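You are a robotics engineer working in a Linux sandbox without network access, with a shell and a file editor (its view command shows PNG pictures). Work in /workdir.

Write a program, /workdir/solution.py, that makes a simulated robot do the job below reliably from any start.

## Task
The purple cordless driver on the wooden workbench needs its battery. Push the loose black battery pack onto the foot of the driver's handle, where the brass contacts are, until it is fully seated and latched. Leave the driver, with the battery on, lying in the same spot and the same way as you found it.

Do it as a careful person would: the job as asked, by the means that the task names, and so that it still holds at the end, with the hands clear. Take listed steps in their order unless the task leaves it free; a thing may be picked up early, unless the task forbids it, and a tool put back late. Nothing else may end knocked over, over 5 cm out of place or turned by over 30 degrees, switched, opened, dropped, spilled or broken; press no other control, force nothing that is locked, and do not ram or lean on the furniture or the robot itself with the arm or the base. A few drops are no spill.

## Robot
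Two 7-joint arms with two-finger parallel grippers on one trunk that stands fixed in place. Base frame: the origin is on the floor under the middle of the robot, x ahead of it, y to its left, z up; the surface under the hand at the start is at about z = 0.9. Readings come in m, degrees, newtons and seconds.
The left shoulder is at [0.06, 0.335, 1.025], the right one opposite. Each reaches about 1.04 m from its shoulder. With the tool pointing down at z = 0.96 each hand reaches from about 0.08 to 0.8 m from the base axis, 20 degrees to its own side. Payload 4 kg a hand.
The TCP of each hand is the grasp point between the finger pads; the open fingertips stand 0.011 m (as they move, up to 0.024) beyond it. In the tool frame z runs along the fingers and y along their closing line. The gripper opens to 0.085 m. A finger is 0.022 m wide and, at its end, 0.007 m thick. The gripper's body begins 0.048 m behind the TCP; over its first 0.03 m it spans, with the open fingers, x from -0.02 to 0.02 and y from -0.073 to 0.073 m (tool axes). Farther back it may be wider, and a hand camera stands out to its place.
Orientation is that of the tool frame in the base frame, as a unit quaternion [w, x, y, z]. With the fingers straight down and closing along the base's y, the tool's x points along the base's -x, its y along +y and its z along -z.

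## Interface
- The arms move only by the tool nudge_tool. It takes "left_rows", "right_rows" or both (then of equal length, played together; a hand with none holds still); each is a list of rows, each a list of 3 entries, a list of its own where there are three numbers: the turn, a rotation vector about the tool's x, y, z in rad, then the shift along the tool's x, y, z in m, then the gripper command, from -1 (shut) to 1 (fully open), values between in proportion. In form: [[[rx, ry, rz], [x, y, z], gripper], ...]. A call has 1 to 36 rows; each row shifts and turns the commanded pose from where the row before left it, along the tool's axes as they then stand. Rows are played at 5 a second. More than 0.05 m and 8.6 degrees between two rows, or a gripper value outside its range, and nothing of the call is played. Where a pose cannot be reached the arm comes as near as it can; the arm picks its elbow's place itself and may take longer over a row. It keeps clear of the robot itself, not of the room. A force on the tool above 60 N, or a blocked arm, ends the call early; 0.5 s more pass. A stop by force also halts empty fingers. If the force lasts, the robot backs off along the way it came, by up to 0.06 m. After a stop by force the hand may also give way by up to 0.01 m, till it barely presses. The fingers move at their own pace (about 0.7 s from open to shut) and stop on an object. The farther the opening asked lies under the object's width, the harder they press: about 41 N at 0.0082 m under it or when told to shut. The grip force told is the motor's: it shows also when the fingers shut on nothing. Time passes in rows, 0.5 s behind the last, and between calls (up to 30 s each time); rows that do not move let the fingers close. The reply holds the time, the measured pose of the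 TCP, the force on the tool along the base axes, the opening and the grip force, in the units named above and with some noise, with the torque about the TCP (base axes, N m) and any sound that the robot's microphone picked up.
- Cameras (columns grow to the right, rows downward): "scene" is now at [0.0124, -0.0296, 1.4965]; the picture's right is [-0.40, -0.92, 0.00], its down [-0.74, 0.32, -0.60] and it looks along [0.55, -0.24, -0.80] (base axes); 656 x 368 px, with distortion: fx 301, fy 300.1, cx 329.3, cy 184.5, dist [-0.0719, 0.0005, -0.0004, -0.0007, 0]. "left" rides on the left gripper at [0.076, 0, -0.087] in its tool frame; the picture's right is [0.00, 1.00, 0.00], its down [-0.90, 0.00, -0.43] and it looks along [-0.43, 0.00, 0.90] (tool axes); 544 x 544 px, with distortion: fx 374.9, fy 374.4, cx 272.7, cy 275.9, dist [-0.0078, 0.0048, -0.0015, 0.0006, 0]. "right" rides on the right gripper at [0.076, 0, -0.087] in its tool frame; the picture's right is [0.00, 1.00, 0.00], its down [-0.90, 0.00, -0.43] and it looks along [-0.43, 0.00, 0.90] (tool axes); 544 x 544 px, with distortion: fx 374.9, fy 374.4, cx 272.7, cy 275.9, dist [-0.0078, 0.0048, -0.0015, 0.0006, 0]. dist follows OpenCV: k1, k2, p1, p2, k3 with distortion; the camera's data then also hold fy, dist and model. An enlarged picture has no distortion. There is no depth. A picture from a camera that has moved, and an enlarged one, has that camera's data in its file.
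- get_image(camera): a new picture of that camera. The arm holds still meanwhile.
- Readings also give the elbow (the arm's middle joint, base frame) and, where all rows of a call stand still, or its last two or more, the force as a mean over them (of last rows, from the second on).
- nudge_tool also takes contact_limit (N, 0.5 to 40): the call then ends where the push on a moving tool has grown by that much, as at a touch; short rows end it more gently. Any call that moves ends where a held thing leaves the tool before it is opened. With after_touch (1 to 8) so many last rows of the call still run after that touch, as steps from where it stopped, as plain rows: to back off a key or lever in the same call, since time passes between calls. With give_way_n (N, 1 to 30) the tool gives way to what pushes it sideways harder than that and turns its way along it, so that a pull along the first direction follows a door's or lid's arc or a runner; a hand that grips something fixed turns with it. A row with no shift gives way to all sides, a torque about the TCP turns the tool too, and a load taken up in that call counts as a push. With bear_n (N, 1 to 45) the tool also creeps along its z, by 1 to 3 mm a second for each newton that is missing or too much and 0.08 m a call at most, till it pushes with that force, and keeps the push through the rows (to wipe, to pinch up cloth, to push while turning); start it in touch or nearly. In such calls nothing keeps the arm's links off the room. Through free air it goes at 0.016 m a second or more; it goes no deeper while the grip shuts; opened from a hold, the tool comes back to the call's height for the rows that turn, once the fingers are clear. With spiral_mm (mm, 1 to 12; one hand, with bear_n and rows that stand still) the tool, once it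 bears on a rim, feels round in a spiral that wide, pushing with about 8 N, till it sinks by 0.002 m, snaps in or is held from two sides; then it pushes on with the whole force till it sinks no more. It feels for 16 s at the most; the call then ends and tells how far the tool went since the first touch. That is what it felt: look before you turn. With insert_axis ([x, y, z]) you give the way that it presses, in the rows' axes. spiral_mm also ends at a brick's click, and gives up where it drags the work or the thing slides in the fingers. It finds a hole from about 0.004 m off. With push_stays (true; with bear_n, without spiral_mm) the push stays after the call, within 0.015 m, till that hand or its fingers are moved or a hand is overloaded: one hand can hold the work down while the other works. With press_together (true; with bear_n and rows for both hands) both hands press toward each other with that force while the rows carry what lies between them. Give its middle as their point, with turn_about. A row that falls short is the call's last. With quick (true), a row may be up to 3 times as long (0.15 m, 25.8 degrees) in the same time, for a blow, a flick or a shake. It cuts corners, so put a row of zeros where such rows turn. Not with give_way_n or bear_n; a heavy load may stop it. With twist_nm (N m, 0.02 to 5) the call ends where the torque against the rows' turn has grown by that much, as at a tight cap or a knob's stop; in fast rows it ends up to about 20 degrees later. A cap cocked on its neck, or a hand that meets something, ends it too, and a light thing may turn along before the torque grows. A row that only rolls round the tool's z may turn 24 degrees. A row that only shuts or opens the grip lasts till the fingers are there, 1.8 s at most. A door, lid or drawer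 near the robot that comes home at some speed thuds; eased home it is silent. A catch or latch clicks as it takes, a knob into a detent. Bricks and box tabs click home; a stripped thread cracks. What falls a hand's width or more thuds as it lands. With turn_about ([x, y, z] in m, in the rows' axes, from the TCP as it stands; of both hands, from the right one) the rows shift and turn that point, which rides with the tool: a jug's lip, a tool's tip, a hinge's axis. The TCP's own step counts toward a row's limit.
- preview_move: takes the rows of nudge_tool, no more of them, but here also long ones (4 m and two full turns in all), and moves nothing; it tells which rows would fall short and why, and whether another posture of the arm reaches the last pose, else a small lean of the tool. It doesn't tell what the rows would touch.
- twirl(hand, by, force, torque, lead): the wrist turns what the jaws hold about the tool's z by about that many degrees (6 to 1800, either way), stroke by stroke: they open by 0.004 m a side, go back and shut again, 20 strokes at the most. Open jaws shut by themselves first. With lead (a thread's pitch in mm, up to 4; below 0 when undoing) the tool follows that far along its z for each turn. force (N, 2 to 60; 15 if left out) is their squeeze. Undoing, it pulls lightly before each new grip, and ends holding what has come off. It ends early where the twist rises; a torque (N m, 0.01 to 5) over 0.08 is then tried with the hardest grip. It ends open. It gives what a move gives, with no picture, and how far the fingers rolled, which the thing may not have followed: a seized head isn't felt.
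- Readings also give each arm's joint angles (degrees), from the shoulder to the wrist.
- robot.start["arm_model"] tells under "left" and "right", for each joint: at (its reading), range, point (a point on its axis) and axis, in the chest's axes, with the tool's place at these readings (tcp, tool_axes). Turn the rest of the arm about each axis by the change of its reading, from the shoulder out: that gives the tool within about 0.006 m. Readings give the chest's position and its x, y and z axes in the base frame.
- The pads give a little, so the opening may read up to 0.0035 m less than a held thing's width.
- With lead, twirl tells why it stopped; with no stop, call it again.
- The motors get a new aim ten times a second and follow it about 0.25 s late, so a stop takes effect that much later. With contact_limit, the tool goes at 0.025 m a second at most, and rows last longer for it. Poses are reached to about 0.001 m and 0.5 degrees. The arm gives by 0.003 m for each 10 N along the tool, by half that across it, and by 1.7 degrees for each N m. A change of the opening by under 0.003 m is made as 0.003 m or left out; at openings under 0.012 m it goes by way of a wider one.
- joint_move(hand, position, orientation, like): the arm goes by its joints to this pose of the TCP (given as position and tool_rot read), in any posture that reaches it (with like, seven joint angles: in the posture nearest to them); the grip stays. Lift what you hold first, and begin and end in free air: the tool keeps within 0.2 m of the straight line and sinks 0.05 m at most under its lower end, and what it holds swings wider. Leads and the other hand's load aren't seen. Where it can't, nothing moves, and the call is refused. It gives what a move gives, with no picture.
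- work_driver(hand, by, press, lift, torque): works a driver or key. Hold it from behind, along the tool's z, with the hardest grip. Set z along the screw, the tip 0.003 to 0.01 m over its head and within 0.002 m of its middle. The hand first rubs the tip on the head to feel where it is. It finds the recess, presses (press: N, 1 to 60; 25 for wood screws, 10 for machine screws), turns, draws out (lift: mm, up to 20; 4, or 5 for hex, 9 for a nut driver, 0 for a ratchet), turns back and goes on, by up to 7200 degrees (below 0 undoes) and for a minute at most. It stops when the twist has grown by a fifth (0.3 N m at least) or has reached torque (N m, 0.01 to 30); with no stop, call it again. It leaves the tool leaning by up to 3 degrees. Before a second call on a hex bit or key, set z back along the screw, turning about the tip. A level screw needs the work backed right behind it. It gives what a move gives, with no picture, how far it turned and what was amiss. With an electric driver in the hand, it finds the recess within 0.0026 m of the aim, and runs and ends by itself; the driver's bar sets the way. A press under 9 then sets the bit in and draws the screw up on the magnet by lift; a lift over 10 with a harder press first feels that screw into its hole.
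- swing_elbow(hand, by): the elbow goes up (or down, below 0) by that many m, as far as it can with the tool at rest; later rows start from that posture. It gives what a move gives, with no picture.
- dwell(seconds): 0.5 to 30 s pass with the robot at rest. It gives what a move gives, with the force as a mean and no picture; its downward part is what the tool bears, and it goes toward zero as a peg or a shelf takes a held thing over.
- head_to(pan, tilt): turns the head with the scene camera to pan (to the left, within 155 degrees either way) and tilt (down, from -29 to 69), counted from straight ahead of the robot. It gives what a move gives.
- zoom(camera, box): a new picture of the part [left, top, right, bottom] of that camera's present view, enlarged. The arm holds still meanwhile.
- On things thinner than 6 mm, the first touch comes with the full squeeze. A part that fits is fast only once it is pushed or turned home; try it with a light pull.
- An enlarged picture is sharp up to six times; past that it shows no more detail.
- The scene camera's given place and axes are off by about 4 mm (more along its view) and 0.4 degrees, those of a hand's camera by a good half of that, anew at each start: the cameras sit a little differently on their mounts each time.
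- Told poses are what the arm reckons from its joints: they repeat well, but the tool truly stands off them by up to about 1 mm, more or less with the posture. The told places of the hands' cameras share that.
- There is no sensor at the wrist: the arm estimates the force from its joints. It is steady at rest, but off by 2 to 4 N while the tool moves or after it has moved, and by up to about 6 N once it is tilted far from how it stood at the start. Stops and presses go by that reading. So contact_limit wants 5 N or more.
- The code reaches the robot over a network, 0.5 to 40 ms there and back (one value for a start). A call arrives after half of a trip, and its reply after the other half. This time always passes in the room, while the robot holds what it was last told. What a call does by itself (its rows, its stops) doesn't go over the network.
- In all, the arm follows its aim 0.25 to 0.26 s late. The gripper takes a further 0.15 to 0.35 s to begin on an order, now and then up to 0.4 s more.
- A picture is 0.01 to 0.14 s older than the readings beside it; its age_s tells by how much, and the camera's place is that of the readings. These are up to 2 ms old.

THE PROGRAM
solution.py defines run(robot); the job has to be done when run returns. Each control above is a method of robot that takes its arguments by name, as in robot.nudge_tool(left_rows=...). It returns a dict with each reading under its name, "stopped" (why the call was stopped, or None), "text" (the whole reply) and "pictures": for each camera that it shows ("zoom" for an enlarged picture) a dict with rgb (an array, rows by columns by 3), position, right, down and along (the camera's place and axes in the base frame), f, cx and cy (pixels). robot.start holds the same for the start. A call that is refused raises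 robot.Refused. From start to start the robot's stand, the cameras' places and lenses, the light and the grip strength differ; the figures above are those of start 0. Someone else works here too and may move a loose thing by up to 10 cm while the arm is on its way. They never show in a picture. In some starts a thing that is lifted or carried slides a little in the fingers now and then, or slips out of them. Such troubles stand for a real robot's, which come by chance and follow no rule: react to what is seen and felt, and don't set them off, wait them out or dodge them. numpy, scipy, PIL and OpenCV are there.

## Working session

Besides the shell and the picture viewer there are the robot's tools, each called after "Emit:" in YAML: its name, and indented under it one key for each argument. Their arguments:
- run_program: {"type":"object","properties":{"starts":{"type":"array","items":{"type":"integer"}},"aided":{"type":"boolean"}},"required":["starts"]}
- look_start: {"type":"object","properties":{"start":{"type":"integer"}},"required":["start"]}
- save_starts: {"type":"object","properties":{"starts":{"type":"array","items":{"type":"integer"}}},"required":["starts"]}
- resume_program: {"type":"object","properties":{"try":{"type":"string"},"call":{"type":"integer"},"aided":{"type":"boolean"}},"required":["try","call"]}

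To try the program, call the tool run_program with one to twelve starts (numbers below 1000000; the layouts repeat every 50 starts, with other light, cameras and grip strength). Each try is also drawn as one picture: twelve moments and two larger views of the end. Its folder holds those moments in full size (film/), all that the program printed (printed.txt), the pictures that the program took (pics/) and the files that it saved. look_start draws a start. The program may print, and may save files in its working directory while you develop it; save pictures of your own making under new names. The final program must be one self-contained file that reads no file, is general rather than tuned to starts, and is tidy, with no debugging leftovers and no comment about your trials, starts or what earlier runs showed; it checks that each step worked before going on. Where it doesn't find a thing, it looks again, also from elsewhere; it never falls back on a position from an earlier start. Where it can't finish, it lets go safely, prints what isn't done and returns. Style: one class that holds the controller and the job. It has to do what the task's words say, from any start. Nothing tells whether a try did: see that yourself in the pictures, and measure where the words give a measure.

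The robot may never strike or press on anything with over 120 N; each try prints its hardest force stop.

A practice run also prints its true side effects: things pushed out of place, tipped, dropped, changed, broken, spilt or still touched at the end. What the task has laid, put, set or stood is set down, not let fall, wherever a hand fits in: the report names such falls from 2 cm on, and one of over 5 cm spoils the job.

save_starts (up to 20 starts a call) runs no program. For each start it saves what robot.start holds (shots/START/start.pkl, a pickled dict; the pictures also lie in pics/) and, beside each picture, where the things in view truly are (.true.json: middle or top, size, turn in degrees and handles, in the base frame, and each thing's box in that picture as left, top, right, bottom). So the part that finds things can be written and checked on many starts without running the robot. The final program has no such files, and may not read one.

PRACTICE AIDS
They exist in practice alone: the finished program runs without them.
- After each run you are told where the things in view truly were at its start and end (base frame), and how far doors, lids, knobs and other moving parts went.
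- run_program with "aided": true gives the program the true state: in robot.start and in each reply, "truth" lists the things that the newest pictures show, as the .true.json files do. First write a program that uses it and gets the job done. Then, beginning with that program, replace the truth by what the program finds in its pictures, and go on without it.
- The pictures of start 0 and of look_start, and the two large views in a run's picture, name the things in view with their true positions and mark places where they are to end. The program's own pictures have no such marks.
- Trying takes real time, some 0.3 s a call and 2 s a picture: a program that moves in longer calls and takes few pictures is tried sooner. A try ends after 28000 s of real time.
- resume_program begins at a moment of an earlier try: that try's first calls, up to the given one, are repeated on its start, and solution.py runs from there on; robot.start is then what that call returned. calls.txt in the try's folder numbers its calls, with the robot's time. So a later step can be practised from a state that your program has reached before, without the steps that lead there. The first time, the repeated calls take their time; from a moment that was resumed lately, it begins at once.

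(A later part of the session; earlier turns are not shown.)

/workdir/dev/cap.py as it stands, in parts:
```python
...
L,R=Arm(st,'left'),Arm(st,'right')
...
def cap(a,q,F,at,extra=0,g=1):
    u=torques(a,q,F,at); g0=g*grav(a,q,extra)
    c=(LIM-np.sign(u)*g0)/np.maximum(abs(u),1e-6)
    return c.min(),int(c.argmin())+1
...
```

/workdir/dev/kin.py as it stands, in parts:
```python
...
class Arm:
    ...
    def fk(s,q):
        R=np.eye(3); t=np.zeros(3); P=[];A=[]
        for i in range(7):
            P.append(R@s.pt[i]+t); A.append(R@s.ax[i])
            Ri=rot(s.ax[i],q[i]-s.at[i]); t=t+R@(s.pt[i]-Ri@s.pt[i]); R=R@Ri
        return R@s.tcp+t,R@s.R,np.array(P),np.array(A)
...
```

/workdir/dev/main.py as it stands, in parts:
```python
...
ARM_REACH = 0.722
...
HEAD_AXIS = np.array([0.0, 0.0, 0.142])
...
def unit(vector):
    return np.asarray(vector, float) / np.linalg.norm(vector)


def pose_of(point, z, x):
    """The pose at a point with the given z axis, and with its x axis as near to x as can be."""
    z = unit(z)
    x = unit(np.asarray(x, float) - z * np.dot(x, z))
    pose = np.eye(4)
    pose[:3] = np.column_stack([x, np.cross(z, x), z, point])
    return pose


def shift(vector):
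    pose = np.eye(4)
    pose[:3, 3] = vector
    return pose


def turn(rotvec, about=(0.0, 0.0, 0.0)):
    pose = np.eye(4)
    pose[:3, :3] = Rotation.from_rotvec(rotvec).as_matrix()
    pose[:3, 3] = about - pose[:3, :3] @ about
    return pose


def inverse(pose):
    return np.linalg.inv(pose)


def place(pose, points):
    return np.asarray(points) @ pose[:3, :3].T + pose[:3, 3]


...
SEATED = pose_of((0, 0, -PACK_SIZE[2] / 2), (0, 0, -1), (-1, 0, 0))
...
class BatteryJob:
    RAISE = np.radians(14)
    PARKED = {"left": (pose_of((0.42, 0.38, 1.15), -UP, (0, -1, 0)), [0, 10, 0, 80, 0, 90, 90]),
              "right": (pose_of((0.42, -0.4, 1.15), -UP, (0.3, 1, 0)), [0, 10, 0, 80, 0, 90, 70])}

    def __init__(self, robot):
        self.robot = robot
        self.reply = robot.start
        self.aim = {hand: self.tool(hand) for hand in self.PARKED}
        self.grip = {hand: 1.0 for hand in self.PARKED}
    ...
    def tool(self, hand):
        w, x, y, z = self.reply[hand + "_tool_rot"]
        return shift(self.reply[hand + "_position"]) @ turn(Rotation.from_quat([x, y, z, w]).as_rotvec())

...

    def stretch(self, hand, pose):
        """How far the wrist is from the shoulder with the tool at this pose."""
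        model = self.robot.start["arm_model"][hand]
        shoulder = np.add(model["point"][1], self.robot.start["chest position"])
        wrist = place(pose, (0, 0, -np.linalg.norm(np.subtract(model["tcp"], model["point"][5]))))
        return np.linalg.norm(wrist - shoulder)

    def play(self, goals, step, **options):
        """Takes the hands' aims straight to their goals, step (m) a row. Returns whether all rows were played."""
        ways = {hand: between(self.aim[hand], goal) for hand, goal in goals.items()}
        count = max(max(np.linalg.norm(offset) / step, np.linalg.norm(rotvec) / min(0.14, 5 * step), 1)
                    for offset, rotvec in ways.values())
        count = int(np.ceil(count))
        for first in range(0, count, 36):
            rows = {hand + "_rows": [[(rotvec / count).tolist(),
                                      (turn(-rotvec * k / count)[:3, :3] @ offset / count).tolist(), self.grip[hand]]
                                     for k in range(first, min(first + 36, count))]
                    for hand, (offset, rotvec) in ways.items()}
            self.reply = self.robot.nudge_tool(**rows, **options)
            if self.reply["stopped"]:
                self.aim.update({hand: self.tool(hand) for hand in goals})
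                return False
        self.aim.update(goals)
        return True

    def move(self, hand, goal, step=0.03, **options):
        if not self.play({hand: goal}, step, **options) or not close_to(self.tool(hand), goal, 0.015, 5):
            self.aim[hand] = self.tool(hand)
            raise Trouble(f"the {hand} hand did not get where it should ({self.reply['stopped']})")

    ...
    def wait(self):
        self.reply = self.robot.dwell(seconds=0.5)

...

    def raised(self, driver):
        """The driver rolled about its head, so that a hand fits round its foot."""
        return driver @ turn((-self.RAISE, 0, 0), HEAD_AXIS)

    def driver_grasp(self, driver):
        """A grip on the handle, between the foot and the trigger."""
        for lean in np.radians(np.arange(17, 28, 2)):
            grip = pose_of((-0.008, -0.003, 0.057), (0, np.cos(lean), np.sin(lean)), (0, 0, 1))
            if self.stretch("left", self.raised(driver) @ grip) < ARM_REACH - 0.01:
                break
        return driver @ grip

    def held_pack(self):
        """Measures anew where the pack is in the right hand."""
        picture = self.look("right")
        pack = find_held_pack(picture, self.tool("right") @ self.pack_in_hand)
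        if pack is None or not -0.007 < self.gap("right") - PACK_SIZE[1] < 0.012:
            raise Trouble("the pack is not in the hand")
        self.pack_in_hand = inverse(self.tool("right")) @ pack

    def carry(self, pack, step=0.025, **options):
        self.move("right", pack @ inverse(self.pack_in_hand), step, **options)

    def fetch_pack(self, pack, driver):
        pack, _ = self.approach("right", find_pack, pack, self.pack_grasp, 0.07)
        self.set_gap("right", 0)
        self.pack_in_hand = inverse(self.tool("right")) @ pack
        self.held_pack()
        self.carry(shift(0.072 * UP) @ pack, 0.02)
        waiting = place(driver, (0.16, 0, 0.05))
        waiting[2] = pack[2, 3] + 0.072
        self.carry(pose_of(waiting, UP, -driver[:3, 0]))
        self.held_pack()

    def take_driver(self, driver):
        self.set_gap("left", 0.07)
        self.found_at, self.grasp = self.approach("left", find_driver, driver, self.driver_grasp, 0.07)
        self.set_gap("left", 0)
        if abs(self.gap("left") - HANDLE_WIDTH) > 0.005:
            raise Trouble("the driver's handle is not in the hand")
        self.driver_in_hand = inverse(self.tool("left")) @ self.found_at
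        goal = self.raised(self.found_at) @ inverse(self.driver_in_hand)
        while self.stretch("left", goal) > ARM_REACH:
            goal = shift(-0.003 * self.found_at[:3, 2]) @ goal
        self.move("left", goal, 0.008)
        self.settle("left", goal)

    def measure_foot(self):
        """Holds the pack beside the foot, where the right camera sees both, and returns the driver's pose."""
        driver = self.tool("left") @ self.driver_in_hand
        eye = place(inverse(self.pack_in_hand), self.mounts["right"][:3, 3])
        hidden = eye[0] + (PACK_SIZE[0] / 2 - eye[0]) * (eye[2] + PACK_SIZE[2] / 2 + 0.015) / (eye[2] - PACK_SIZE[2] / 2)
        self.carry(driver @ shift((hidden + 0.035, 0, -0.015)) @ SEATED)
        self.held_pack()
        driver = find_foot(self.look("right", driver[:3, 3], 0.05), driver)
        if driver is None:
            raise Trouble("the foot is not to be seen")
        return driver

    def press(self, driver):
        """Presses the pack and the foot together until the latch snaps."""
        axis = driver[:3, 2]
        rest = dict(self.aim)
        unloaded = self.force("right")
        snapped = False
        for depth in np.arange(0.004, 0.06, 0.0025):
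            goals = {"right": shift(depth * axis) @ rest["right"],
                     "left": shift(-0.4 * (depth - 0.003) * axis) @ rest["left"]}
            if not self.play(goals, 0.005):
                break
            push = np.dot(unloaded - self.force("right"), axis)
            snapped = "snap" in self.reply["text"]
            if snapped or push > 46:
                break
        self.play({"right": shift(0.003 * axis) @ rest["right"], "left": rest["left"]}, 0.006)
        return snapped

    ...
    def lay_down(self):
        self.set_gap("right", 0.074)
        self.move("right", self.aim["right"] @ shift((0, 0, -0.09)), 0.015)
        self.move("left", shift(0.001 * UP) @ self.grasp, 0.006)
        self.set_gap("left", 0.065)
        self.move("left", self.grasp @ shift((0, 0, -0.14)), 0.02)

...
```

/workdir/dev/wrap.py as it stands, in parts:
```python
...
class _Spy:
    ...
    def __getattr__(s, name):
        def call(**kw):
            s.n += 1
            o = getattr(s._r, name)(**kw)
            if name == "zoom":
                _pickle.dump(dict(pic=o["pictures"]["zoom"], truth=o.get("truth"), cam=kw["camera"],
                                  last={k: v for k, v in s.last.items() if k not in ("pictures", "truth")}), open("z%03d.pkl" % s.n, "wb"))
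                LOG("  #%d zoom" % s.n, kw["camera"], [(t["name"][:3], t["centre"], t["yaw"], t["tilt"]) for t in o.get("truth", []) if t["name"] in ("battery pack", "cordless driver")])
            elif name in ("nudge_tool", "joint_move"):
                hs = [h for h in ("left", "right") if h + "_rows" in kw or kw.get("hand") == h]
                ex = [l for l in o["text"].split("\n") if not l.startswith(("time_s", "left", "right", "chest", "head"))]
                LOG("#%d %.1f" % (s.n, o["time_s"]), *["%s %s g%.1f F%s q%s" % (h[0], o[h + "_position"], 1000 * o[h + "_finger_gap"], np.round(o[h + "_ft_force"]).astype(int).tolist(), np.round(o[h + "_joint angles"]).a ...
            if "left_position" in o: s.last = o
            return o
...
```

View /workdir/runs/013_start6/film.png

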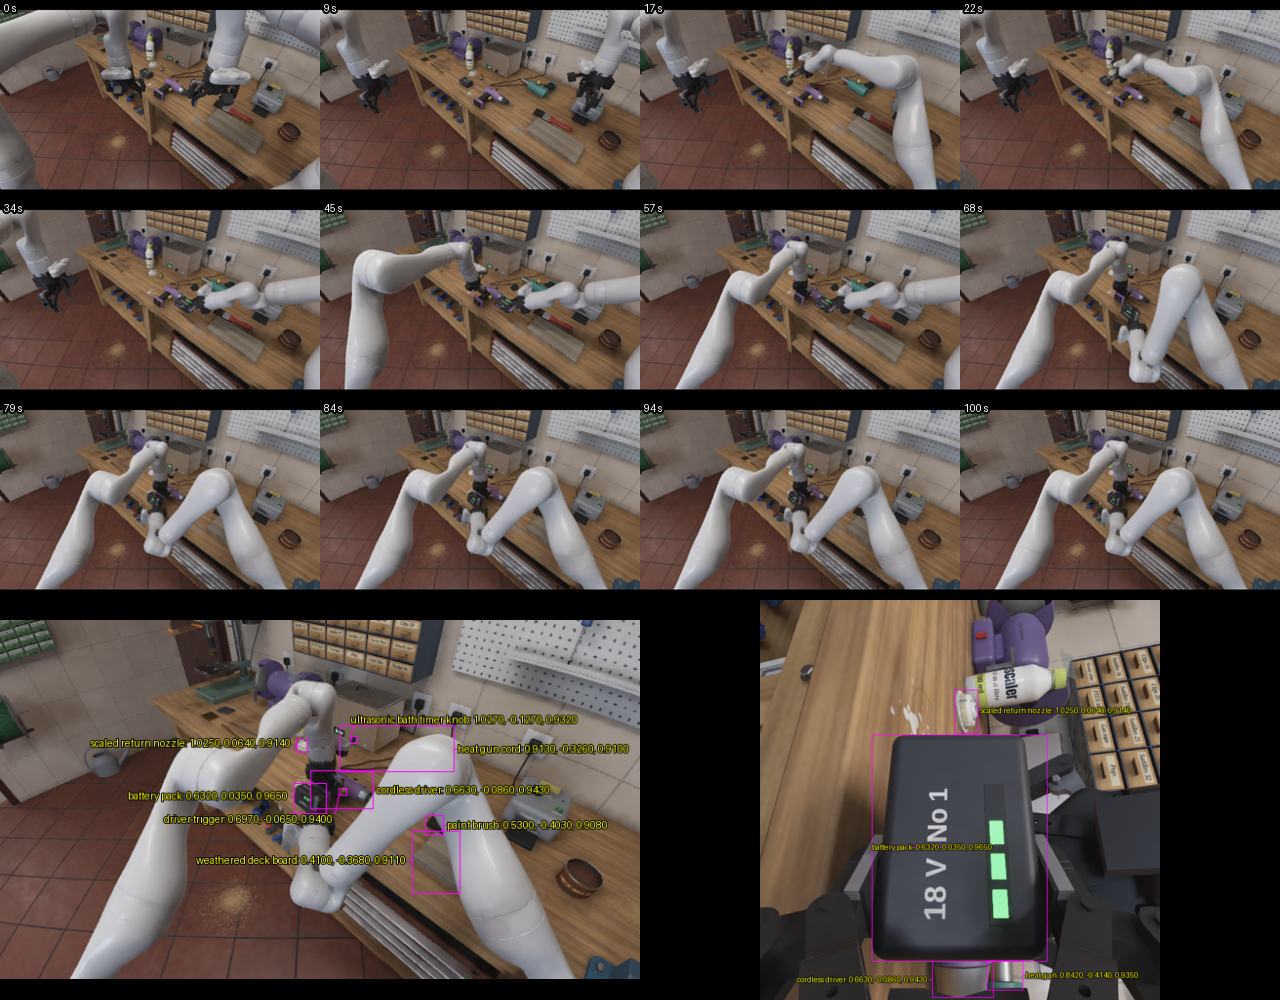

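```bash
cd /workdir; cat > dev/cap2.py <<'E'
import sys; sys.path.insert(0,'dev')
from cap import *
UP=M.UP
def swivel_ik(a,T,phi,seed):
    """IK with the elbow swivelled by phi (deg, + = toward +y side) from the top."""
    S=a.pt[1]; W=M.place(T,(0,0,-0.3095)); d=np.linalg.norm(W-S); n=(W-S)/d
    l1,l2=0.4208,0.3143
    if d>l1+l2: return None
    x=(l1*l1-l2*l2+d*d)/(2*d); r=np.sqrt(l1*l1-x*x)
    u=unit(UP-n*n[2]); v=np.cross(u,n)
    E=S+x*n+r*(np.cos(np.radians(phi))*u+np.sin(np.radians(phi))*v)
    def res(q):
        p,Rm,P,A=a.fk(q)
        return np.r_[p-T[:3,3],0.3*Rot.from_matrix(T[:3,:3]@Rm.T).as_rotvec(),0.05*(P[3]-E)]
    s=least_squares(res,np.radians(seed))
    return s.x if np.linalg.norm(s.fun[:6])<1e-3 else None
def driver_at(cx,cy):
    return M.pose_of((cx-0.0185,cy+0.1035,0.928),(1,-1,0),(-1,-1,0))
GRIP=np.array([-0.008,-0.003,0.057])
if __name__=='__main__':
  for c in ((0.592,-0.08),(0.663,-0.08),(0.663,-0.15),(0.592,-0.15)):
    D=driver_at(*c)
    for psi in (0,40,50,60,70):
        Lg=np.radians(25)
        g=M.pose_of(GRIP,(0,np.cos(Lg),np.sin(Lg)),(0,0,1))
        D2=M.turn(UP*np.radians(psi),M.place(D,GRIP))@D@M.turn((-np.radians(14),0,0),M.HEAD_AXIS)
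        k=0
        while np.linalg.norm(M.place(D2@g,(0,0,-0.3095))-L.pt[1])>0.715:
            D2=M.shift(0.002*unit((L.pt[1]-D2[:3,3])*[1,1,0]))@D2; k+=2
        ax=D2[:3,2]; at=D2[:3,3]
        out=[]
        for phi in (0,30):
            q=swivel_ik(L,D2@g,phi,[30,55,0,35,0,80,20]); out.append('%.0f(j%d)'%cap(L,q,ax,at))
        lam=np.radians(48)
        T=D2@M.SEATED@M.pose_of((-0.018,0,0.009),(np.sin(lam),0,-np.cos(lam)),UP)
        o2=[]
        for phi in (20,0,-20,-40,-60):
            q=swivel_ik(R,T,phi,[0,30,-20,120,-60,-70,90])
            o2.append('-' if q is None else '%.0f(j%d)'%cap(R,q,-ax,at,0.4))
            if phi==-40 and q is not None: qq=np.degrees(q).round(0)
        print(c,psi,'drag',k,'L',*out,'R',*o2,qq)
E
python dev/cap2.py
```

```text
(0.592, -0.08) 0 drag 0 L 35(j6) 34(j6) R 46(j5) 42(j5) 44(j5) 51(j5) 41(j6) [  30.   58.  -48.  118.  -50. -104.  114.]
(0.592, -0.08) 40 drag 0 L 39(j6) 48(j6) R 35(j5) 37(j5) 43(j5) 49(j6) 37(j6) [-15.  57. -48. 139.  15. -70. 118.]
(0.592, -0.08) 50 drag 0 L 44(j6) 42(j5) R 35(j5) 37(j5) 43(j5) 57(j5) 39(j6) [-27.  57. -49. 133.  37. -52. 109.]
(0.592, -0.08) 60 drag 0 L 45(j5) 38(j5) R 35(j5) 37(j5) 43(j5) 58(j5) 76(j6) [-33.  57. -48. 124.  65. -41.  87.]
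(0.592, -0.08) 70 drag 0 L 39(j5) 35(j5) R 36(j5) 36(j5) 42(j5) 57(j5) 83(j6) [-35.  59. -47. 112.  97. -41.  60.]
(0.663, -0.08) 0 drag 0 L 35(j6) 34(j6) R 48(j5) 45(j5) 47(j5) 46(j6) 38(j6) [ 23.  59. -47. 111. -43. -95. 120.]
(0.663, -0.08) 40 drag 0 L 37(j6) 41(j6) R 36(j5) 38(j5) 44(j5) 56(j6) 37(j6) [-18.  57. -49. 126.  20. -56. 114.]
(0.663, -0.08) 50 drag 0 L 41(j6) 47(j6) R 36(j5) 37(j5) 44(j5) 59(j5) 43(j6) [-26.  58. -48. 120.  45. -43.  98.]
(0.663, -0.08) 60 drag 4 L 46(j5) 41(j5) R 36(j5) 37(j5) 44(j5) 60(j5) 81(j4) [-30.  59. -47. 111.  76. -38.  73.]
(0.663, -0.08) 70 drag 12 L 40(j5) 37(j5) R 37(j5) 38(j5) 44(j5) 61(j5) 59(j6) [-31.  61. -46. 100. 105. -42.  48.]
(0.663, -0.15) 0 drag 26 L 35(j6) 34(j6) R 43(j5) 41(j5) 44(j5) 52(j5) 39(j6) [  18.   58.  -48.  122.  -41. -100.  115.]
(0.663, -0.15) 40 drag 32 L 39(j6) 43(j6) R 35(j5) 37(j5) 44(j5) 56(j6) 37(j6) [-27.  57. -49. 133.  27. -57. 113.]
(0.663, -0.15) 50 drag 38 L 44(j6) 44(j5) R 35(j5) 37(j5) 43(j5) 58(j5) 45(j6) [-35.  57. -49. 126.  51. -44.  98.]
(0.663, -0.15) 60 drag 44 L 43(j5) 39(j5) R 36(j5) 36(j5) 43(j5) 58(j5) 82(j4) [-38.  58. -48. 116.  82. -39.  72.]
(0.663, -0.15) 70 drag 52 L 38(j5) 36(j5) R 37(j5) 37(j5) 42(j5) 58(j5) 59(j6) [-38.  60. -47. 106. 108. -44.  49.]
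(0.592, -0.15) 0 drag 0 L 34(j6) 34(j6) R 42(j5) 39(j5) 41(j5) 49(j5) 43(j6) [  23.   57.  -49.  129.  -47. -107.  109.]
(0.592, -0.15) 40 drag 0 L 41(j6) 47(j5) R 36(j5) 37(j5) 44(j5) 51(j6) 37(j6) [-30.  57. -48. 141.  28. -63. 117.]
(0.592, -0.15) 50 drag 0 L 47(j6) 41(j5) R 36(j5) 37(j5) 43(j5) 57(j5) 43(j6) [-40.  57. -49. 133.  52. -47. 101.]
(0.592, -0.15) 60 drag 0 L 41(j5) 37(j5) R 36(j5) 36(j5) 42(j5) 56(j5) 83(j4) [-44.  57. -48. 122.  84. -40.  75.]
(0.592, -0.15) 70 drag 0 L 37(j5) 35(j5) R 36(j5) 36(j5) 41(j5) 56(j5) 59(j6) [-44.  59. -47. 110. 111. -45.  50.]
```

View /workdir/pics/a.png

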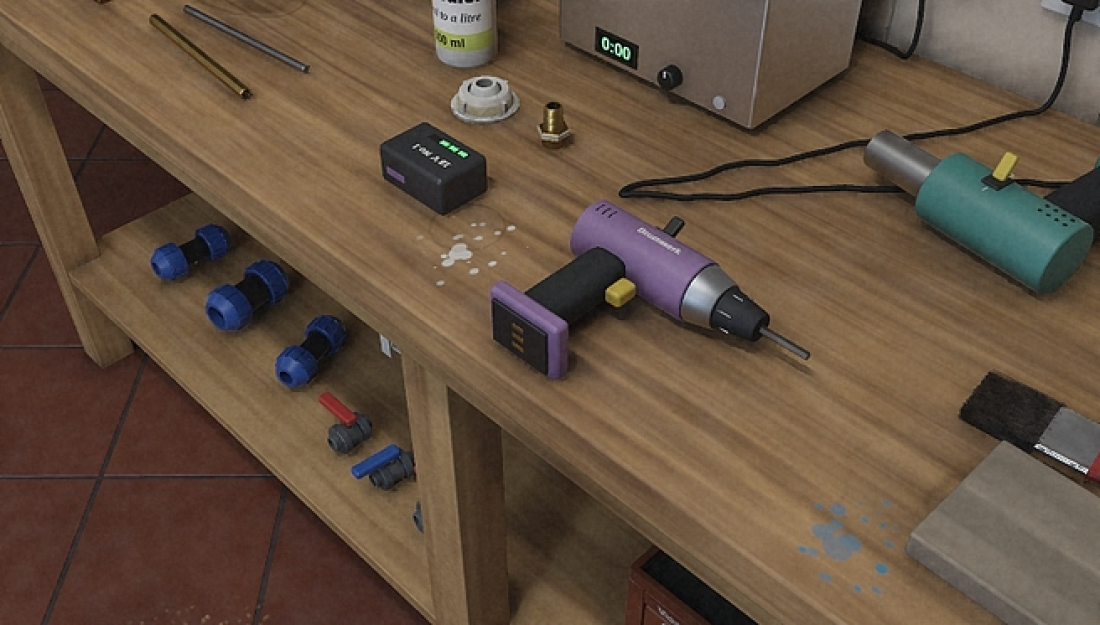

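```bash
cd /workdir; python - <<'E'
s=open('dev/main.py').read()
s=s.replace("RAISE = np.radians(14)","RAISE = np.radians(17)")
old=s[s.index("    def stretch(self, hand, pose):"):s.index("    def play(self")]
new='''    def arm_line(self, hand, pose):
        """From the shoulder to the wrist, with the tool at this pose."""
        model = self.robot.start["arm_model"][hand]
        wrist = place(pose, (0, 0, -np.linalg.norm(np.subtract(model["tcp"], model["point"][5]))))
        return wrist - model["point"][1] - self.robot.start["chest position"]

    def stretch(self, hand, pose):
        return np.linalg.norm(self.arm_line(hand, pose))

'''
s=s.replace(old,new)
old=s[s.index("    def raised(self, driver):"):s.index("    def held_pack(self):")]
new='''    def driver_grasp(self, driver):
        """A grip on the handle, between the foot and the trigger."""
        lean = np.radians(27)
        return driver @ pose_of((-0.008, -0.003, 0.057), (0, np.cos(lean), np.sin(lean)), (0, 0, 1))

    def within_reach(self, hand, pose):
        while self.stretch(hand, pose) > ARM_REACH - 0.005:
            pose = shift(-0.002 * unit(self.arm_line(hand, pose) * [1, 1, 0])) @ pose
        return pose

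    def holding_poses(self, driver):
        """The left tool's way to where it holds the driver for the push.

        The driver rolls about its head, so that a hand fits round the foot. Then it swings until the handle
        lies half across the arm, where two wrist joints share the push that one alone could not bear."""
        raised = self.within_reach("left", self.driver_grasp(driver @ turn((-self.RAISE, 0, 0), HEAD_AXIS)))
        swung = raised
        for _ in range(3):
            swing = bearing(self.arm_line("left", swung)) + np.radians(46) - bearing(driver[:3, 2])
            swung = self.within_reach("left", turn(UP * swing, raised[:3, 3]) @ raised)
        return [raised, swung]

'''
s=s.replace(old,new)
old=s[s.index("        goal = self.raised(self.found_at)"):s.index("    def measure_foot(self):")]
new='''        self.way = self.holding_poses(self.found_at)
        for goal in self.way:
            self.move("left", goal, 0.012)
        self.wait()

    def spread_elbow(self):
        """Swings the right elbow outward, so that the wrist bears the push better."""
        shoulder = np.add(self.robot.start["arm_model"]["right"]["point"][1], self.robot.start["chest position"])
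        line = unit(self.arm_line("right", self.tool("right")))
        upper_arm = self.reply["right_elbow"] - shoulder
        bent = upper_arm - line * np.dot(upper_arm, line)
        by = np.linalg.norm(bent) * np.cos(np.radians(45)) - bent[2]
        print("elbow", bent, by)
        if by < -0.02:
            self.reply = self.robot.swing_elbow(hand="right", by=float(by))

'''
s=s.replace(old,new)
s=s.replace('''def pose_of(point, z, x):''','''def bearing(vector):
    return np.arctan2(vector[1], vector[0])


def pose_of(point, z, x):''')
s=s.replace("waiting = place(driver, (0.16, 0, 0.05))","waiting = place(driver, (0.19, 0, 0.05))")
s=s.replace('''@ SEATED)
        self.held_pack()
        driver = find_foot''','''@ SEATED)
        self.spread_elbow()
        self.held_pack()
        driver = find_foot''')
s=s.replace("np.arange(0.004, 0.06, 0.0025)","np.arange(0.004, 0.075, 0.0025)").replace("push > 46","push > 54")
s=s.replace('''        self.move("left", shift(0.001 * UP) @ self.grasp, 0.006)
''','''        self.move("right", shift(0.1 * UP) @ self.aim["right"] @ shift((0, 0, -0.05)))
        self.move("left", self.way[0], 0.012)
        self.move("left", shift(0.001 * UP) @ self.grasp, 0.006)
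''')
open('dev/main.py','w').write(s)
w=open('dev/wrap.py').read()
w=w.replace('elif name in ("nudge_tool", "joint_move"):','elif name in ("nudge_tool", "joint_move", "swing_elbow"):')
open('dev/wrap.py','w').write(w)
E
cat dev/main.py dev/wrap.py > solution.py
```

```text
(no output)
```

Emit:
run_program:
  starts: [3,6,10]
  aided: true

```text
start 3: the program ran to its end; ended at 98 s after 73 calls; force stops 0; side effects: none; picture: runs/014_start3/film.png
truly, at the start (base frame, m): cordless driver middle [0.592, -0.15, 0.928], turned -135.0 degrees; driver trigger middle [0.626, -0.13, 0.928], slid to -0.0 (shut 0.0, open 0.007); weathered deck board middle [0.339, -0.438, 0.911], turned -137.0 degrees; battery pack middle [0.813, 0.035, 0.921], turned 45.0 degrees; paint brush middle [0.46, -0.474, 0.908], turned 49.0 degrees; direction switch middle [0.701, -0.178, 0.934], turned to 0.0 degrees (shut 0.0, open 56.0)
truly, at the end (base frame, m): cordless driver middle [0.592, -0.15, 0.929], turned -135.0 degrees; battery pack middle [0.558, -0.033, 0.93], turned 45.0 degrees; driver trigger middle [0.626, -0.13, 0.929], slid to -0.0 (shut 0.0, open 0.007); direction switch middle [0.701, -0.177, 0.933], turned to 0.1 degrees (shut 0.0, open 56.0); weathered deck board middle [0.339, -0.438, 0.911], turned -137.0 degrees; paint brush middle [0.46, -0.474, 0.908], turned 49.0 degrees; scaled hose barb middle [0.884, -0.078, 0.922], turned 45.0 degrees; heat gun switch middle [0.724, -0.457, 0.981], turned to -0.0 degrees (shut 0.0, open 56.0); scaled return nozzle middle [0.955, -0.007, 0.914], turned 45.0 degrees; heat gun middle [0.771, -0.485, 0.935], turned 35.0 degrees; ultrasonic bath power button middle [0.917, -0.245, 0.926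], slid to -0.0 (shut 0.0, open 0.002); ultrasonic bath timer knob middle [0.956, -0.198, 0.932], turned to 0.0 degrees (shut 0.0, open 270.0)
truly, parts that move: driver trigger slides from 0 (shut) to 7 (open) mm: -0 at the start, -0 to -0 on the way, -0 at the end; direction switch turns from 0 (shut) to 56 (open) degrees: 0 at the start, 0 to 0.1 on the way, 0.1 at the end; word dial turns from 0 (shut) to 140 (open) degrees: 0 at the start, 0 to 0 on the way, 0 at the end; heat gun switch turns from 0 (shut) to 56 (open) degrees: -0 at the start, -0 to -0 on the way, -0 at the end; print key slides from 0 (shut) to 4 (open) mm: -0 at the start, -0 to -0 on the way, -0 at the end; ultrasonic bath timer knob turns from 0 (shut) to 270 (open) degrees: 0 at the start, 0 to 0 on the way, 0 at the end; ultrasonic bath power button slides from 0 (shut) to 2 (open) mm: -0 at the start, -0 to -0 on the way, -0 at the end
elbow [-0.1363 -0.2705  0.0663] 0.15292082178954544
PRESS True force [15.1, 18.2]

start 6: the program ran to its end; ended at 63 s after 39 calls; force stops 0; side effects: driver was pushed out of place; driver is still touched; battery is still touched; picture: runs/014_start6/film.png
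truly, at the start (base frame, m): cordless driver middle [0.663, -0.079, 0.928], turned -135.0 degrees; weathered deck board middle [0.41, -0.368, 0.911], turned -137.0 degrees; driver trigger middle [0.697, -0.059, 0.928], slid to -0.0 (shut 0.0, open 0.007); paint brush middle [0.53, -0.403, 0.908], turned 49.0 degrees; direction switch middle [0.771, -0.107, 0.934], turned to 0.0 degrees (shut 0.0, open 56.0)
truly, at the end (base frame, m): cordless driver middle [0.726, -0.074, 0.941], turned -77.0 degrees; battery pack middle [0.605, -0.157, 0.993], turned 84.0 degrees; driver trigger middle [0.727, -0.035, 0.939], slid to -0.0 (shut 0.0, open 0.007); direction switch middle [0.805, 0.003, 0.923], turned to 0.0 degrees (shut 0.0, open 56.0); paint brush middle [0.53, -0.403, 0.908], turned 49.0 degrees; scaled hose barb middle [0.955, -0.007, 0.922], turned 45.0 degrees; weathered deck board middle [0.41, -0.368, 0.911], turned -137.0 degrees; heat gun switch middle [0.795, -0.386, 0.981], turned to -0.0 degrees (shut 0.0, open 56.0); heat gun middle [0.842, -0.414, 0.935], turned 35.0 degrees; scaled return nozzle middle [1.025, 0.064, 0.914], turned 45.0 degrees; heat gun cord middle [0.913, -0.326, 0.91]; ultrasonic bath timer knob middle [1.027, -0.127, 0.932], turned to 0.0 degrees (shut 0.0, open 270.0)
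truly, parts that move: driver trigger slides from 0 (shut) to 7 (open) mm: -0 at the start, -0 to -0 on the way, -0 at the end; direction switch turns from 0 (shut) to 56 (open) degrees: 0 at the start, 0 to 0 on the way, 0 at the end; print key slides from 0 (shut) to 4 (open) mm: -0 at the start, -0 to -0 on the way, -0 at the end; word dial turns from 0 (shut) to 140 (open) degrees: 0 at the start, 0 to 0 on the way, 0 at the end; heat gun switch turns from 0 (shut) to 56 (open) degrees: -0 at the start, -0 to -0 on the way, -0 at the end; ultrasonic bath timer knob turns from 0 (shut) to 270 (open) degrees: 0 at the start, 0 to 0 on the way, 0 at the end; ultrasonic bath power button slides from 0 (shut) to 2 (open) mm: -0 at the start, -0 to -0 on the way, -0 at the end
<run_path>.Trouble: the right hand did not get where it should (stopped in row 10 (right hand): the arm was blocked; the commanded pose is now the measured one)

start 10: the program ran to its end; ended at 95 s after 69 calls; force stops 0; side effects: none; picture: runs/014_start10/film.png
truly, at the start (base frame, m): cordless driver middle [0.592, -0.08, 0.928], turned -135.0 degrees; weathered deck board middle [0.339, -0.368, 0.911], turned -137.0 degrees; driver trigger middle [0.626, -0.059, 0.928], slid to -0.0 (shut 0.0, open 0.007); paint brush middle [0.46, -0.403, 0.908], turned 49.0 degrees; direction switch middle [0.701, -0.107, 0.934], turned to 0.0 degrees (shut 0.0, open 56.0); battery pack middle [0.813, 0.106, 0.921], turned 45.0 degrees
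truly, at the end (base frame, m): cordless driver middle [0.593, -0.08, 0.929], turned -135.0 degrees; battery pack middle [0.56, 0.038, 0.93], turned 45.0 degrees; driver trigger middle [0.627, -0.059, 0.929], slid to -0.0 (shut 0.0, open 0.007); direction switch middle [0.702, -0.107, 0.933], turned to 0.1 degrees (shut 0.0, open 56.0); paint brush middle [0.46, -0.403, 0.908], turned 49.0 degrees; weathered deck board middle [0.339, -0.368, 0.911], turned -137.0 degrees; scaled hose barb middle [0.884, -0.007, 0.922], turned 45.0 degrees; heat gun switch middle [0.724, -0.387, 0.981], turned to -0.0 degrees (shut 0.0, open 56.0); heat gun middle [0.771, -0.415, 0.935], turned 35.0 degrees; scaled return nozzle middle [0.955, 0.063, 0.914], turned 45.0 degrees; ultrasonic bath power button middle [0.917, -0.174, 0.926], slid to -0.0 (shut 0.0, open 0.002); ultrasonic bath timer knob middle [0.956, -0.127, 0.932], turned to 0.0 degrees (shut 0.0, open 270.0); heat gun cord middle [0.842, -0.326, 0.91]
truly, parts that move: driver trigger slides from 0 (shut) to 7 (open) mm: -0 at the start, -0 to -0 on the way, -0 at the end; direction switch turns from 0 (shut) to 56 (open) degrees: 0 at the start, 0 to 0.1 on the way, 0.1 at the end; print key slides from 0 (shut) to 4 (open) mm: -0 at the start, -0 to -0 on the way, -0 at the end; word dial turns from 0 (shut) to 140 (open) degrees: 0 at the start, 0 to 0 on the way, 0 at the end; heat gun switch turns from 0 (shut) to 56 (open) degrees: -0 at the start, -0 to -0 on the way, -0 at the end; ultrasonic bath timer knob turns from 0 (shut) to 270 (open) degrees: 0 at the start, 0 to 0 on the way, 0 at the end; ultrasonic bath power button slides from 0 (shut) to 2 (open) mm: -0 at the start, -0 to -0 on the way, -0 at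 the end
elbow [-0.0881 -0.2846  0.076 ] 0.14140679956691815
PRESS True force [29.9, 32.3]
```

```bash
cd /workdir; for s in 6 10; do echo == $s; grep -v "zoom" runs/014_start$s/log.txt | sed -n '/^#19/,$p' | grep -v "^  File\|^    ~\|^    self\|^    _run\|^    Batt" | cut -c1-170; done
```

```text
== 6
#19 27.7 r [0.8735, 0.0912, 0.9272] g60.4 F[-1, -1, 2] q[20, 68, -6, 33, -21, 36, 37]  
      fit 0.80 [0.9 0.  1.4] [-0.5  0.4  0.3]
    find_held_pack (array([0.8862, 0.1059, 0.9217]), 45.2)
#22 30.3 r [0.8727, 0.0909, 1.0022] g60.4 F[0, -2, 0] q[21, 65, -4, 26, -20, 45, 31]  
#23 34.3 r [0.5312, -0.1621, 0.9954] g60.0 F[-2, -1, -2] q[-50, 29, -68, 124, -30, 4, 69]  
      fit 0.89 [ 1.  -1.  -4.5] [-0.8  2.8 -0.2]
    find_held_pack (array([ 0.5449, -0.1481,  0.9857]), 45.0)
#26 36.5 l [0.4204, 0.3801, 1.1502] g70.3 F[2, 0, 0] q[-11, 7, -4, 80, 0, 93, 98]  
#27 40.8 l [0.6442, 0.0317, 1.0651] g70.3 F[-1, 1, 1] q[21, 31, -2, 68, -10, 57, 26]  
      fit 0.82 [-5.8  2.1  0.7] [-0.   3.1  0. ]
    find_driver (array([0.64  , 0.0211, 0.9259]), -135.1)
#30 46.4 l [0.6622, 0.0085, 0.9899] g70.3 F[1, 1, 1] q[22, 37, -3, 71, -10, 48, 26]  
      fit 0.73 [-1.7  1.1 -8.4] [-0.  -0.9  0. ]
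    find_driver (array([0.6402, 0.0211, 0.9269]), -135.1)
#33 48.2 l [0.6626, 0.0086, 0.9913] g70.3 F[1, 0, 1] q[22, 37, -3, 71, -10, 48, 26]  
#34 51.7 l [0.6846, -0.0143, 0.928] g70.3 F[0, 0, 1] q[23, 44, -3, 69, -10, 42, 26]  
#35 53.5 l [0.685, -0.014, 0.9288] g39.9 F[2, 3, 2] q[23, 44, -3, 69, -10, 42, 26]  
#36 55.0 l [0.6879, -0.0172, 0.9516] g39.9 F[0, 2, -2] q[28, 57, 2, 33, -5, 80, 19]  
#37 59.1 l [0.6831, -0.0139, 0.9509] g39.9 F[1, 1, -7] q[35, 59, 16, 29, -7, 86, -41]  
#39 63.4 r [0.5948, -0.1761, 0.9974] g60.0 F[-2, 0, -4] q[-58, 67, -80, 118, 17, 0, 107] stopped in row 10 (right hand): the arm was blocked; the commanded pose is now th
Traceback (most recent call last):
<run_path>.Trouble: the right hand did not get where it should (stopped in row 10 (right hand): the arm was blocked; the commanded pose is now the measured one)

== 10
#19 27.7 r [0.8017, 0.0939, 0.93] g59.9 F[4, 1, -4] q[22, 57, -8, 54, -17, 28, 33]  
      fit 0.82 [ 0.8 -0.2  1.5] [-1.   0.3 -0.1]
    find_held_pack (array([0.8139, 0.106 , 0.9231]), 44.6)
#22 30.1 r [0.8016, 0.0943, 0.9979] g59.9 F[4, -3, -9] q[22, 54, -6, 47, -16, 38, 29]  
#23 34.5 r [0.4554, -0.1571, 0.9996] g59.9 F[4, -2, -7] q[-63, 20, -80, 131, -37, 10, 70]  
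      fit 0.87 [1.  0.  0.3] [-0.   0.1  0.1]
    find_held_pack (array([ 0.4679, -0.1445,  0.9933]), 45.5)
#26 36.7 l [0.4203, 0.3799, 1.1501] g70.5 F[2, 0, -1] q[-9, 7, -1, 80, 0, 93, 98]  
#27 39.9 l [0.57, 0.0324, 1.061] g70.5 F[2, 1, -2] q[22, 22, -6, 83, -7, 50, 21]  
      fit 0.80 [-11.5   2.5   3.3] [-0.1  7.1 -0. ]
    find_driver (array([0.5731, 0.0233, 0.9255]), -135.1)
#30 44.7 l [0.5971, 0.0111, 0.9901] g70.5 F[1, -1, -1] q[23, 29, -5, 85, -8, 41, 23]  
      fit 0.72 [-5.2  2.   1.1] [-0.   2.9 -0. ]
    find_driver (array([0.5727, 0.0234, 0.926 ]), -134.9)
#33 46.5 l [0.596, 0.0112, 0.9898] g70.5 F[1, 0, -1] q[23, 29, -5, 85, -8, 41, 23]  
#34 50.0 l [0.6193, -0.0109, 0.9271] g70.5 F[2, 0, 0] q[25, 37, -5, 84, -8, 34, 23]  
#35 52.0 l [0.6189, -0.0109, 0.9271] g40.0 F[2, 0, -1] q[25, 37, -5, 84, -8, 34, 22]  
#36 53.5 l [0.6219, -0.0135, 0.9499] g40.0 F[2, -1, -5] q[30, 45, 0, 57, -3, 68, 16]  
#37 57.5 l [0.6222, -0.0142, 0.9498] g40.0 F[1, 0, -8] q[41, 48, 17, 52, -6, 74, -41]  
#39 61.6 r [0.5562, -0.177, 0.9769] g59.9 F[6, -2, -8] q[-62, 78, -80, 124, 33, -3, 128]  
      fit 0.82 [ 1.4  0.1 -0.2] [ 0.6  0.3 -0.5]
    find_held_pack (array([ 0.5592, -0.1584,  0.975 ]), 100.3)
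      fit 0.18 [0. 0. 0.] [-0. -0. -0.]
      fit 0.34 [ 6.2 -7.1 -8.7] [ 1.9 -0.7  0.3]
      fit 0.29 [ 4.4  9.3 -6.1] [ 2.  -1.5  0.3]
      fit 0.91 [-1.1 -0.5 -2.4] [ 2.1 -0.2  0.2]
    find_foot (array([ 0.5677, -0.0323,  0.9666]), -78.9)
#44 65.9 r [0.5304, -0.0578, 0.9767] g59.9 F[5, 0, -9] q[-41, 69, -70, 131, 25, -31, 131]  
      fit 0.71 [ 2.1 -0.2 -0.3] [-0.5 -0.6 -0.1]
    find_held_pack (array([ 0.5337, -0.0395,  0.9754]), 101.8)
#47 67.9 r [0.5422, -0.056, 0.9737] g59.9 F[5, -2, -7] q[-40, 69, -69, 130, 25, -31, 130]  
#49 69.6 r [0.5413, -0.0555, 0.9739] g59.9 F[5, 0, -8] q[-40, 69, -69, 130, 24, -31, 130]  
#51 71.4 l [0.6226, -0.0139, 0.9496] g40.0 F[4, -2, -10] q r [0.5438, -0.0545, 0.9733] g59.9 F[2, -2, -6] q  
#52 72.1 l [0.6232, -0.0129, 0.9495] g40.0 F[7, -1, -10] q r [0.5445, -0.0541, 0.9735] g59.9 F[-2, -3, -5] q  
#53 72.8 l [0.6241, -0.0121, 0.9497] g40.0 F[9, 0, -11] q r [0.5459, -0.0534, 0.9736] g59.9 F[-3, -3, -5] q  
#54 73.5 l [0.6243, -0.011, 0.9496] g40.0 F[11, 0, -12] q r [0.5466, -0.0524, 0.9735] g59.9 F[-6, -4, -4] q  
#55 74.2 l [0.6252, -0.0103, 0.95] g40.0 F[14, -1, -12] q r [0.5476, -0.0522, 0.9738] g59.9 F[-8, -4, -2] q  
#56 75.0 l [0.6255, -0.0089, 0.9497] g40.0 F[17, 1, -14] q r [0.5482, -0.0508, 0.9735] g59.9 F[-12, -6, -1] q  
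#57 75.7 l [0.6262, -0.0078, 0.9496] g40.0 F[20, 2, -14] q r [0.549, -0.0501, 0.9732] g59.9 F[-14, -8, 0] q  
#58 76.4 l [0.6266, -0.0073, 0.9494] g40.0 F[22, 2, -14] q r [0.5497, -0.0494, 0.9729] g59.9 F[-16, -8, 0] q  
#59 77.1 l [0.6269, -0.0063, 0.9491] g40.0 F[25, 3, -16] q r [0.5505, -0.0488, 0.9725] g59.9 F[-19, -9, 1] q  
#60 77.8 l [0.6277, -0.0051, 0.9493] g40.0 F[27, 3, -16] q r [0.5519, -0.0479, 0.9722] g59.9 F[-22, -8, 3] q  
#61 78.5 l [0.6286, -0.0043, 0.9494] g40.0 F[28, 3, -16] q r [0.5534, -0.0477, 0.9727] g59.9 F[-24, -10, 4] q  ['heard: snap']
#62 80.1 l [0.6222, -0.0146, 0.9504] g40.0 F[3, 0, -8] q r [0.5457, -0.0558, 0.9746] g59.9 F[4, -2, -5] q  
PRESS True force [29.9, 32.3]
#63 81.8 r [0.5462, -0.0559, 0.9747] g74.8 F[4, -2, -5] q[-40, 69, -69, 129, 24, -31, 130]  
#64 83.5 r [0.4968, -0.1296, 0.9916] g74.8 F[6, 0, -5] q[-57, 69, -75, 137, 31, -22, 127]  
#65 85.0 r [0.4705, -0.1706, 1.1015] g74.8 F[5, -3, -8] q[-74, 62, -99, 133, 26, -1, 116]  
#66 89.0 l [0.6228, -0.0139, 0.9465] g40.0 F[3, -1, -14] q[30, 46, 0, 57, -2, 68, 15]  
#67 91.6 l [0.6194, -0.0112, 0.9285] g40.0 F[3, -4, -4] q[24, 37, -6, 84, -7, 34, 22]  
#68 93.5 l [0.6195, -0.0111, 0.9287] g65.6 F[2, -2, -2] q[24, 37, -6, 84, -7, 34, 22]  
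#69 95.5 l [0.574, 0.0342, 1.052] g65.6 F[1, -1, -2] q[21, 22, -7, 84, -7, 48, 22]  
```

View /workdir/runs/014_start6/film.png

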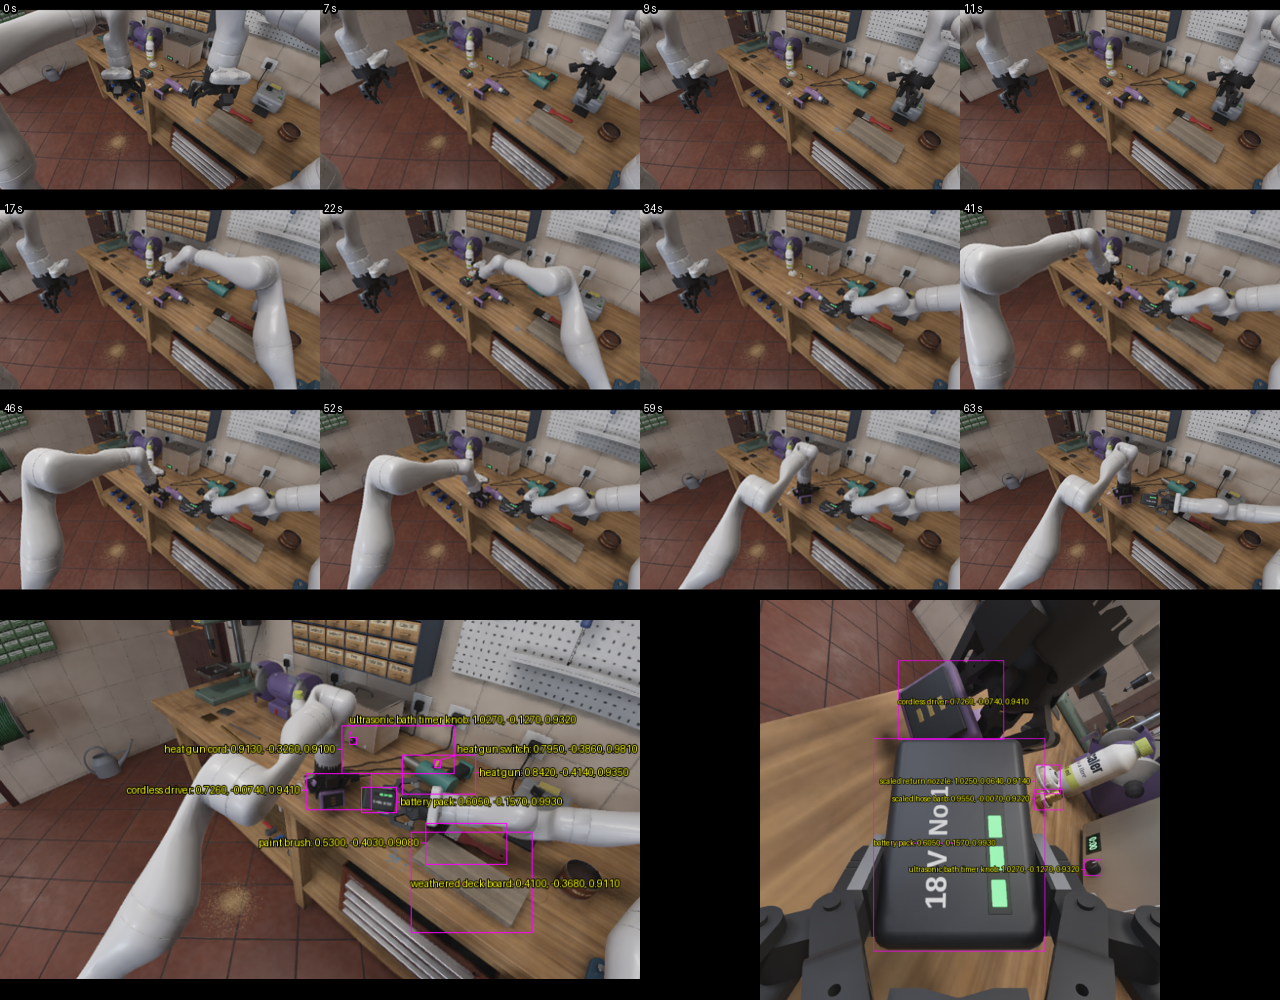

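```bash
cd /workdir; cat > dev/cap3.py <<'E'
import sys; sys.path.insert(0,'dev')
from cap2 import *
lam=np.radians(48)
G=M.pose_of((-0.018,0,0.009),(np.sin(lam),0,-np.cos(lam)),UP)
def swung(D):
    g=M.pose_of(GRIP,(0,np.cos(np.radians(27)),np.sin(np.radians(27))),(0,0,1))
    def line(T): return M.place(T,(0,0,-0.3095))-L.pt[1]
    def within(T):
        while np.linalg.norm(line(T))>0.717: T=M.shift(-0.002*unit(line(T)*[1,1,0]))@T
        return T
    r=within(D@M.turn((-np.radians(17),0,0),M.HEAD_AXIS)@g); s=r
    for _ in range(3):
        s=within(M.turn(UP*(M.bearing(line(s))+np.radians(46)-M.bearing(D[:3,2])),r[:3,3])@r)
    return s@M.inverse(g)
if __name__=='__main__':
  for c in ((0.592,-0.08),(0.663,-0.08),(0.663,-0.15),(0.592,-0.15)):
    D=driver_at(*c); D2=swung(D); ax=D2[:3,2]; at=D2[:3,3]
    T=D2@M.SEATED@G
    print(c,'push az %.0f'%np.degrees(M.bearing(ax)),D2[:3,3])
    print('  cap',[(phi,'%.0f(j%d)'%cap(R,swivel_ik(R,T,phi,[0,30,-20,120,-60,-70,90]),-ax,at,0.4),'%.0f(j%d)'%cap(R,swivel_ik(R,T,phi,[0,30,-20,120,-60,-70,90]),-ax,at,0.4,0)) for phi in (-20,-30,-40,-50,-60,-75)])
    P0=M.pose_of((c[0]+0.221,c[1]+0.185,0.921+0.072),UP,(1,1,0))
    q0=swivel_ik(R,P0@G,-5,[21,65,-4,26,-20,45,31])
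    if q0 is None: q0=np.radians([21,65,-4,26,-20,45,31])
    Tm=M.shift(0.03*UP)@D2@M.shift((0.16,0,-0.015))@M.SEATED@G
    for seed in ([-35,57,-48,115,60,-42,90],[-35,57,-48,115,-120,42,-90]):
        q1=swivel_ik(R,Tm,-40,seed)
        path=np.array([R.fk(q0+t*(q1-q0))[0] for t in np.linspace(0,1,7)])
        print('  ',np.degrees(q1).round(0),path.round(2).tolist())
E
python dev/cap3.py
```

```text
(0.592, -0.08) push az 11 [ 0.57 -0.03  0.97]
  cap [(-20, '45(j5)', '45(j5)'), (-30, '51(j5)', '49(j5)'), (-40, '61(j5)', '56(j5)'), (-50, '76(j5)', '69(j5)'), (-60, '50(j6)', '76(j6)'), (-75, '36(j6)', '41(j6)')]
   [-58.  52. -53. 118. 103. -40.  49.] [[0.8, 0.09, 1.0], [0.85, -0.07, 0.95], [0.86, -0.19, 0.92], [0.83, -0.25, 0.91], [0.78, -0.27, 0.93], [0.69, -0.25, 0.96], [0.56, -0.22, 1.01]]
   [ -58.   52.  -53.  118.  -77.   40. -131.] [[0.8, 0.09, 1.0], [0.78, 0.0, 0.94], [0.74, -0.07, 0.91], [0.7, -0.12, 0.91], [0.65, -0.15, 0.93], [0.61, -0.19, 0.97], [0.56, -0.22, 1.01]]
(0.663, -0.08) push az 14 [ 0.63 -0.03  0.97]
  cap [(-20, '47(j5)', '52(j5)'), (-30, '54(j5)', '58(j5)'), (-40, '66(j5)', '68(j5)'), (-50, '84(j4)', '87(j5)'), (-60, '81(j4)', '88(j4)'), (-75, '39(j6)', '52(j6)')]
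   [-49.  55. -50. 101. 115. -43.  34.] [[0.87, 0.09, 1.0], [0.95, -0.1, 0.95], [0.97, -0.25, 0.94], [0.95, -0.31, 0.94], [0.9, -0.31, 0.95], [0.8, -0.27, 0.98], [0.63, -0.21, 1.01]]
   [ -49.   55.  -50.  101.  -65.   43. -146.] [[0.87, 0.09, 1.0], [0.87, -0.0, 0.95], [0.84, -0.08, 0.92], [0.8, -0.13, 0.92], [0.75, -0.17, 0.94], [0.69, -0.19, 0.97], [0.63, -0.21, 1.01]]
(0.663, -0.15) push az 9 [ 0.6  -0.08  0.97]
  cap [(-20, '45(j5)', '47(j5)'), (-30, '51(j5)', '52(j5)'), (-40, '62(j5)', '61(j5)'), (-50, '79(j5)', '76(j5)'), (-60, '78(j4)', '83(j4)'), (-75, '36(j6)', '43(j6)')]
   [-60.  53. -52. 111. 111. -42.  40.] [[0.87, 0.02, 1.0], [0.92, -0.17, 0.94], [0.92, -0.31, 0.92], [0.89, -0.37, 0.92], [0.84, -0.37, 0.94], [0.74, -0.32, 0.97], [0.59, -0.26, 1.01]]
   [ -60.   53.  -52.  111.  -69.   42. -139.] [[0.87, 0.02, 1.0], [0.85, -0.07, 0.95], [0.81, -0.14, 0.92], [0.76, -0.19, 0.92], [0.71, -0.22, 0.94], [0.65, -0.24, 0.97], [0.59, -0.26, 1.01]]
(0.592, -0.15) push az 6 [ 0.57 -0.1   0.97]
  cap [(-20, '44(j5)', '44(j5)'), (-30, '50(j5)', '48(j5)'), (-40, '60(j5)', '55(j5)'), (-50, '75(j5)', '68(j5)'), (-60, '52(j6)', '80(j4)'), (-75, '36(j6)', '41(j6)')]
   [-68.  51. -54. 120. 108. -42.  47.] [[0.8, 0.02, 1.0], [0.84, -0.15, 0.94], [0.83, -0.28, 0.91], [0.81, -0.34, 0.91], [0.76, -0.35, 0.93], [0.67, -0.32, 0.97], [0.54, -0.28, 1.01]]
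   [ -68.   51.  -54.  120.  -72.   42. -133.] [[0.8, 0.02, 1.0], [0.78, -0.07, 0.94], [0.73, -0.14, 0.91], [0.69, -0.19, 0.91], [0.64, -0.23, 0.93], [0.59, -0.26, 0.97], [0.54, -0.28, 1.01]]
```

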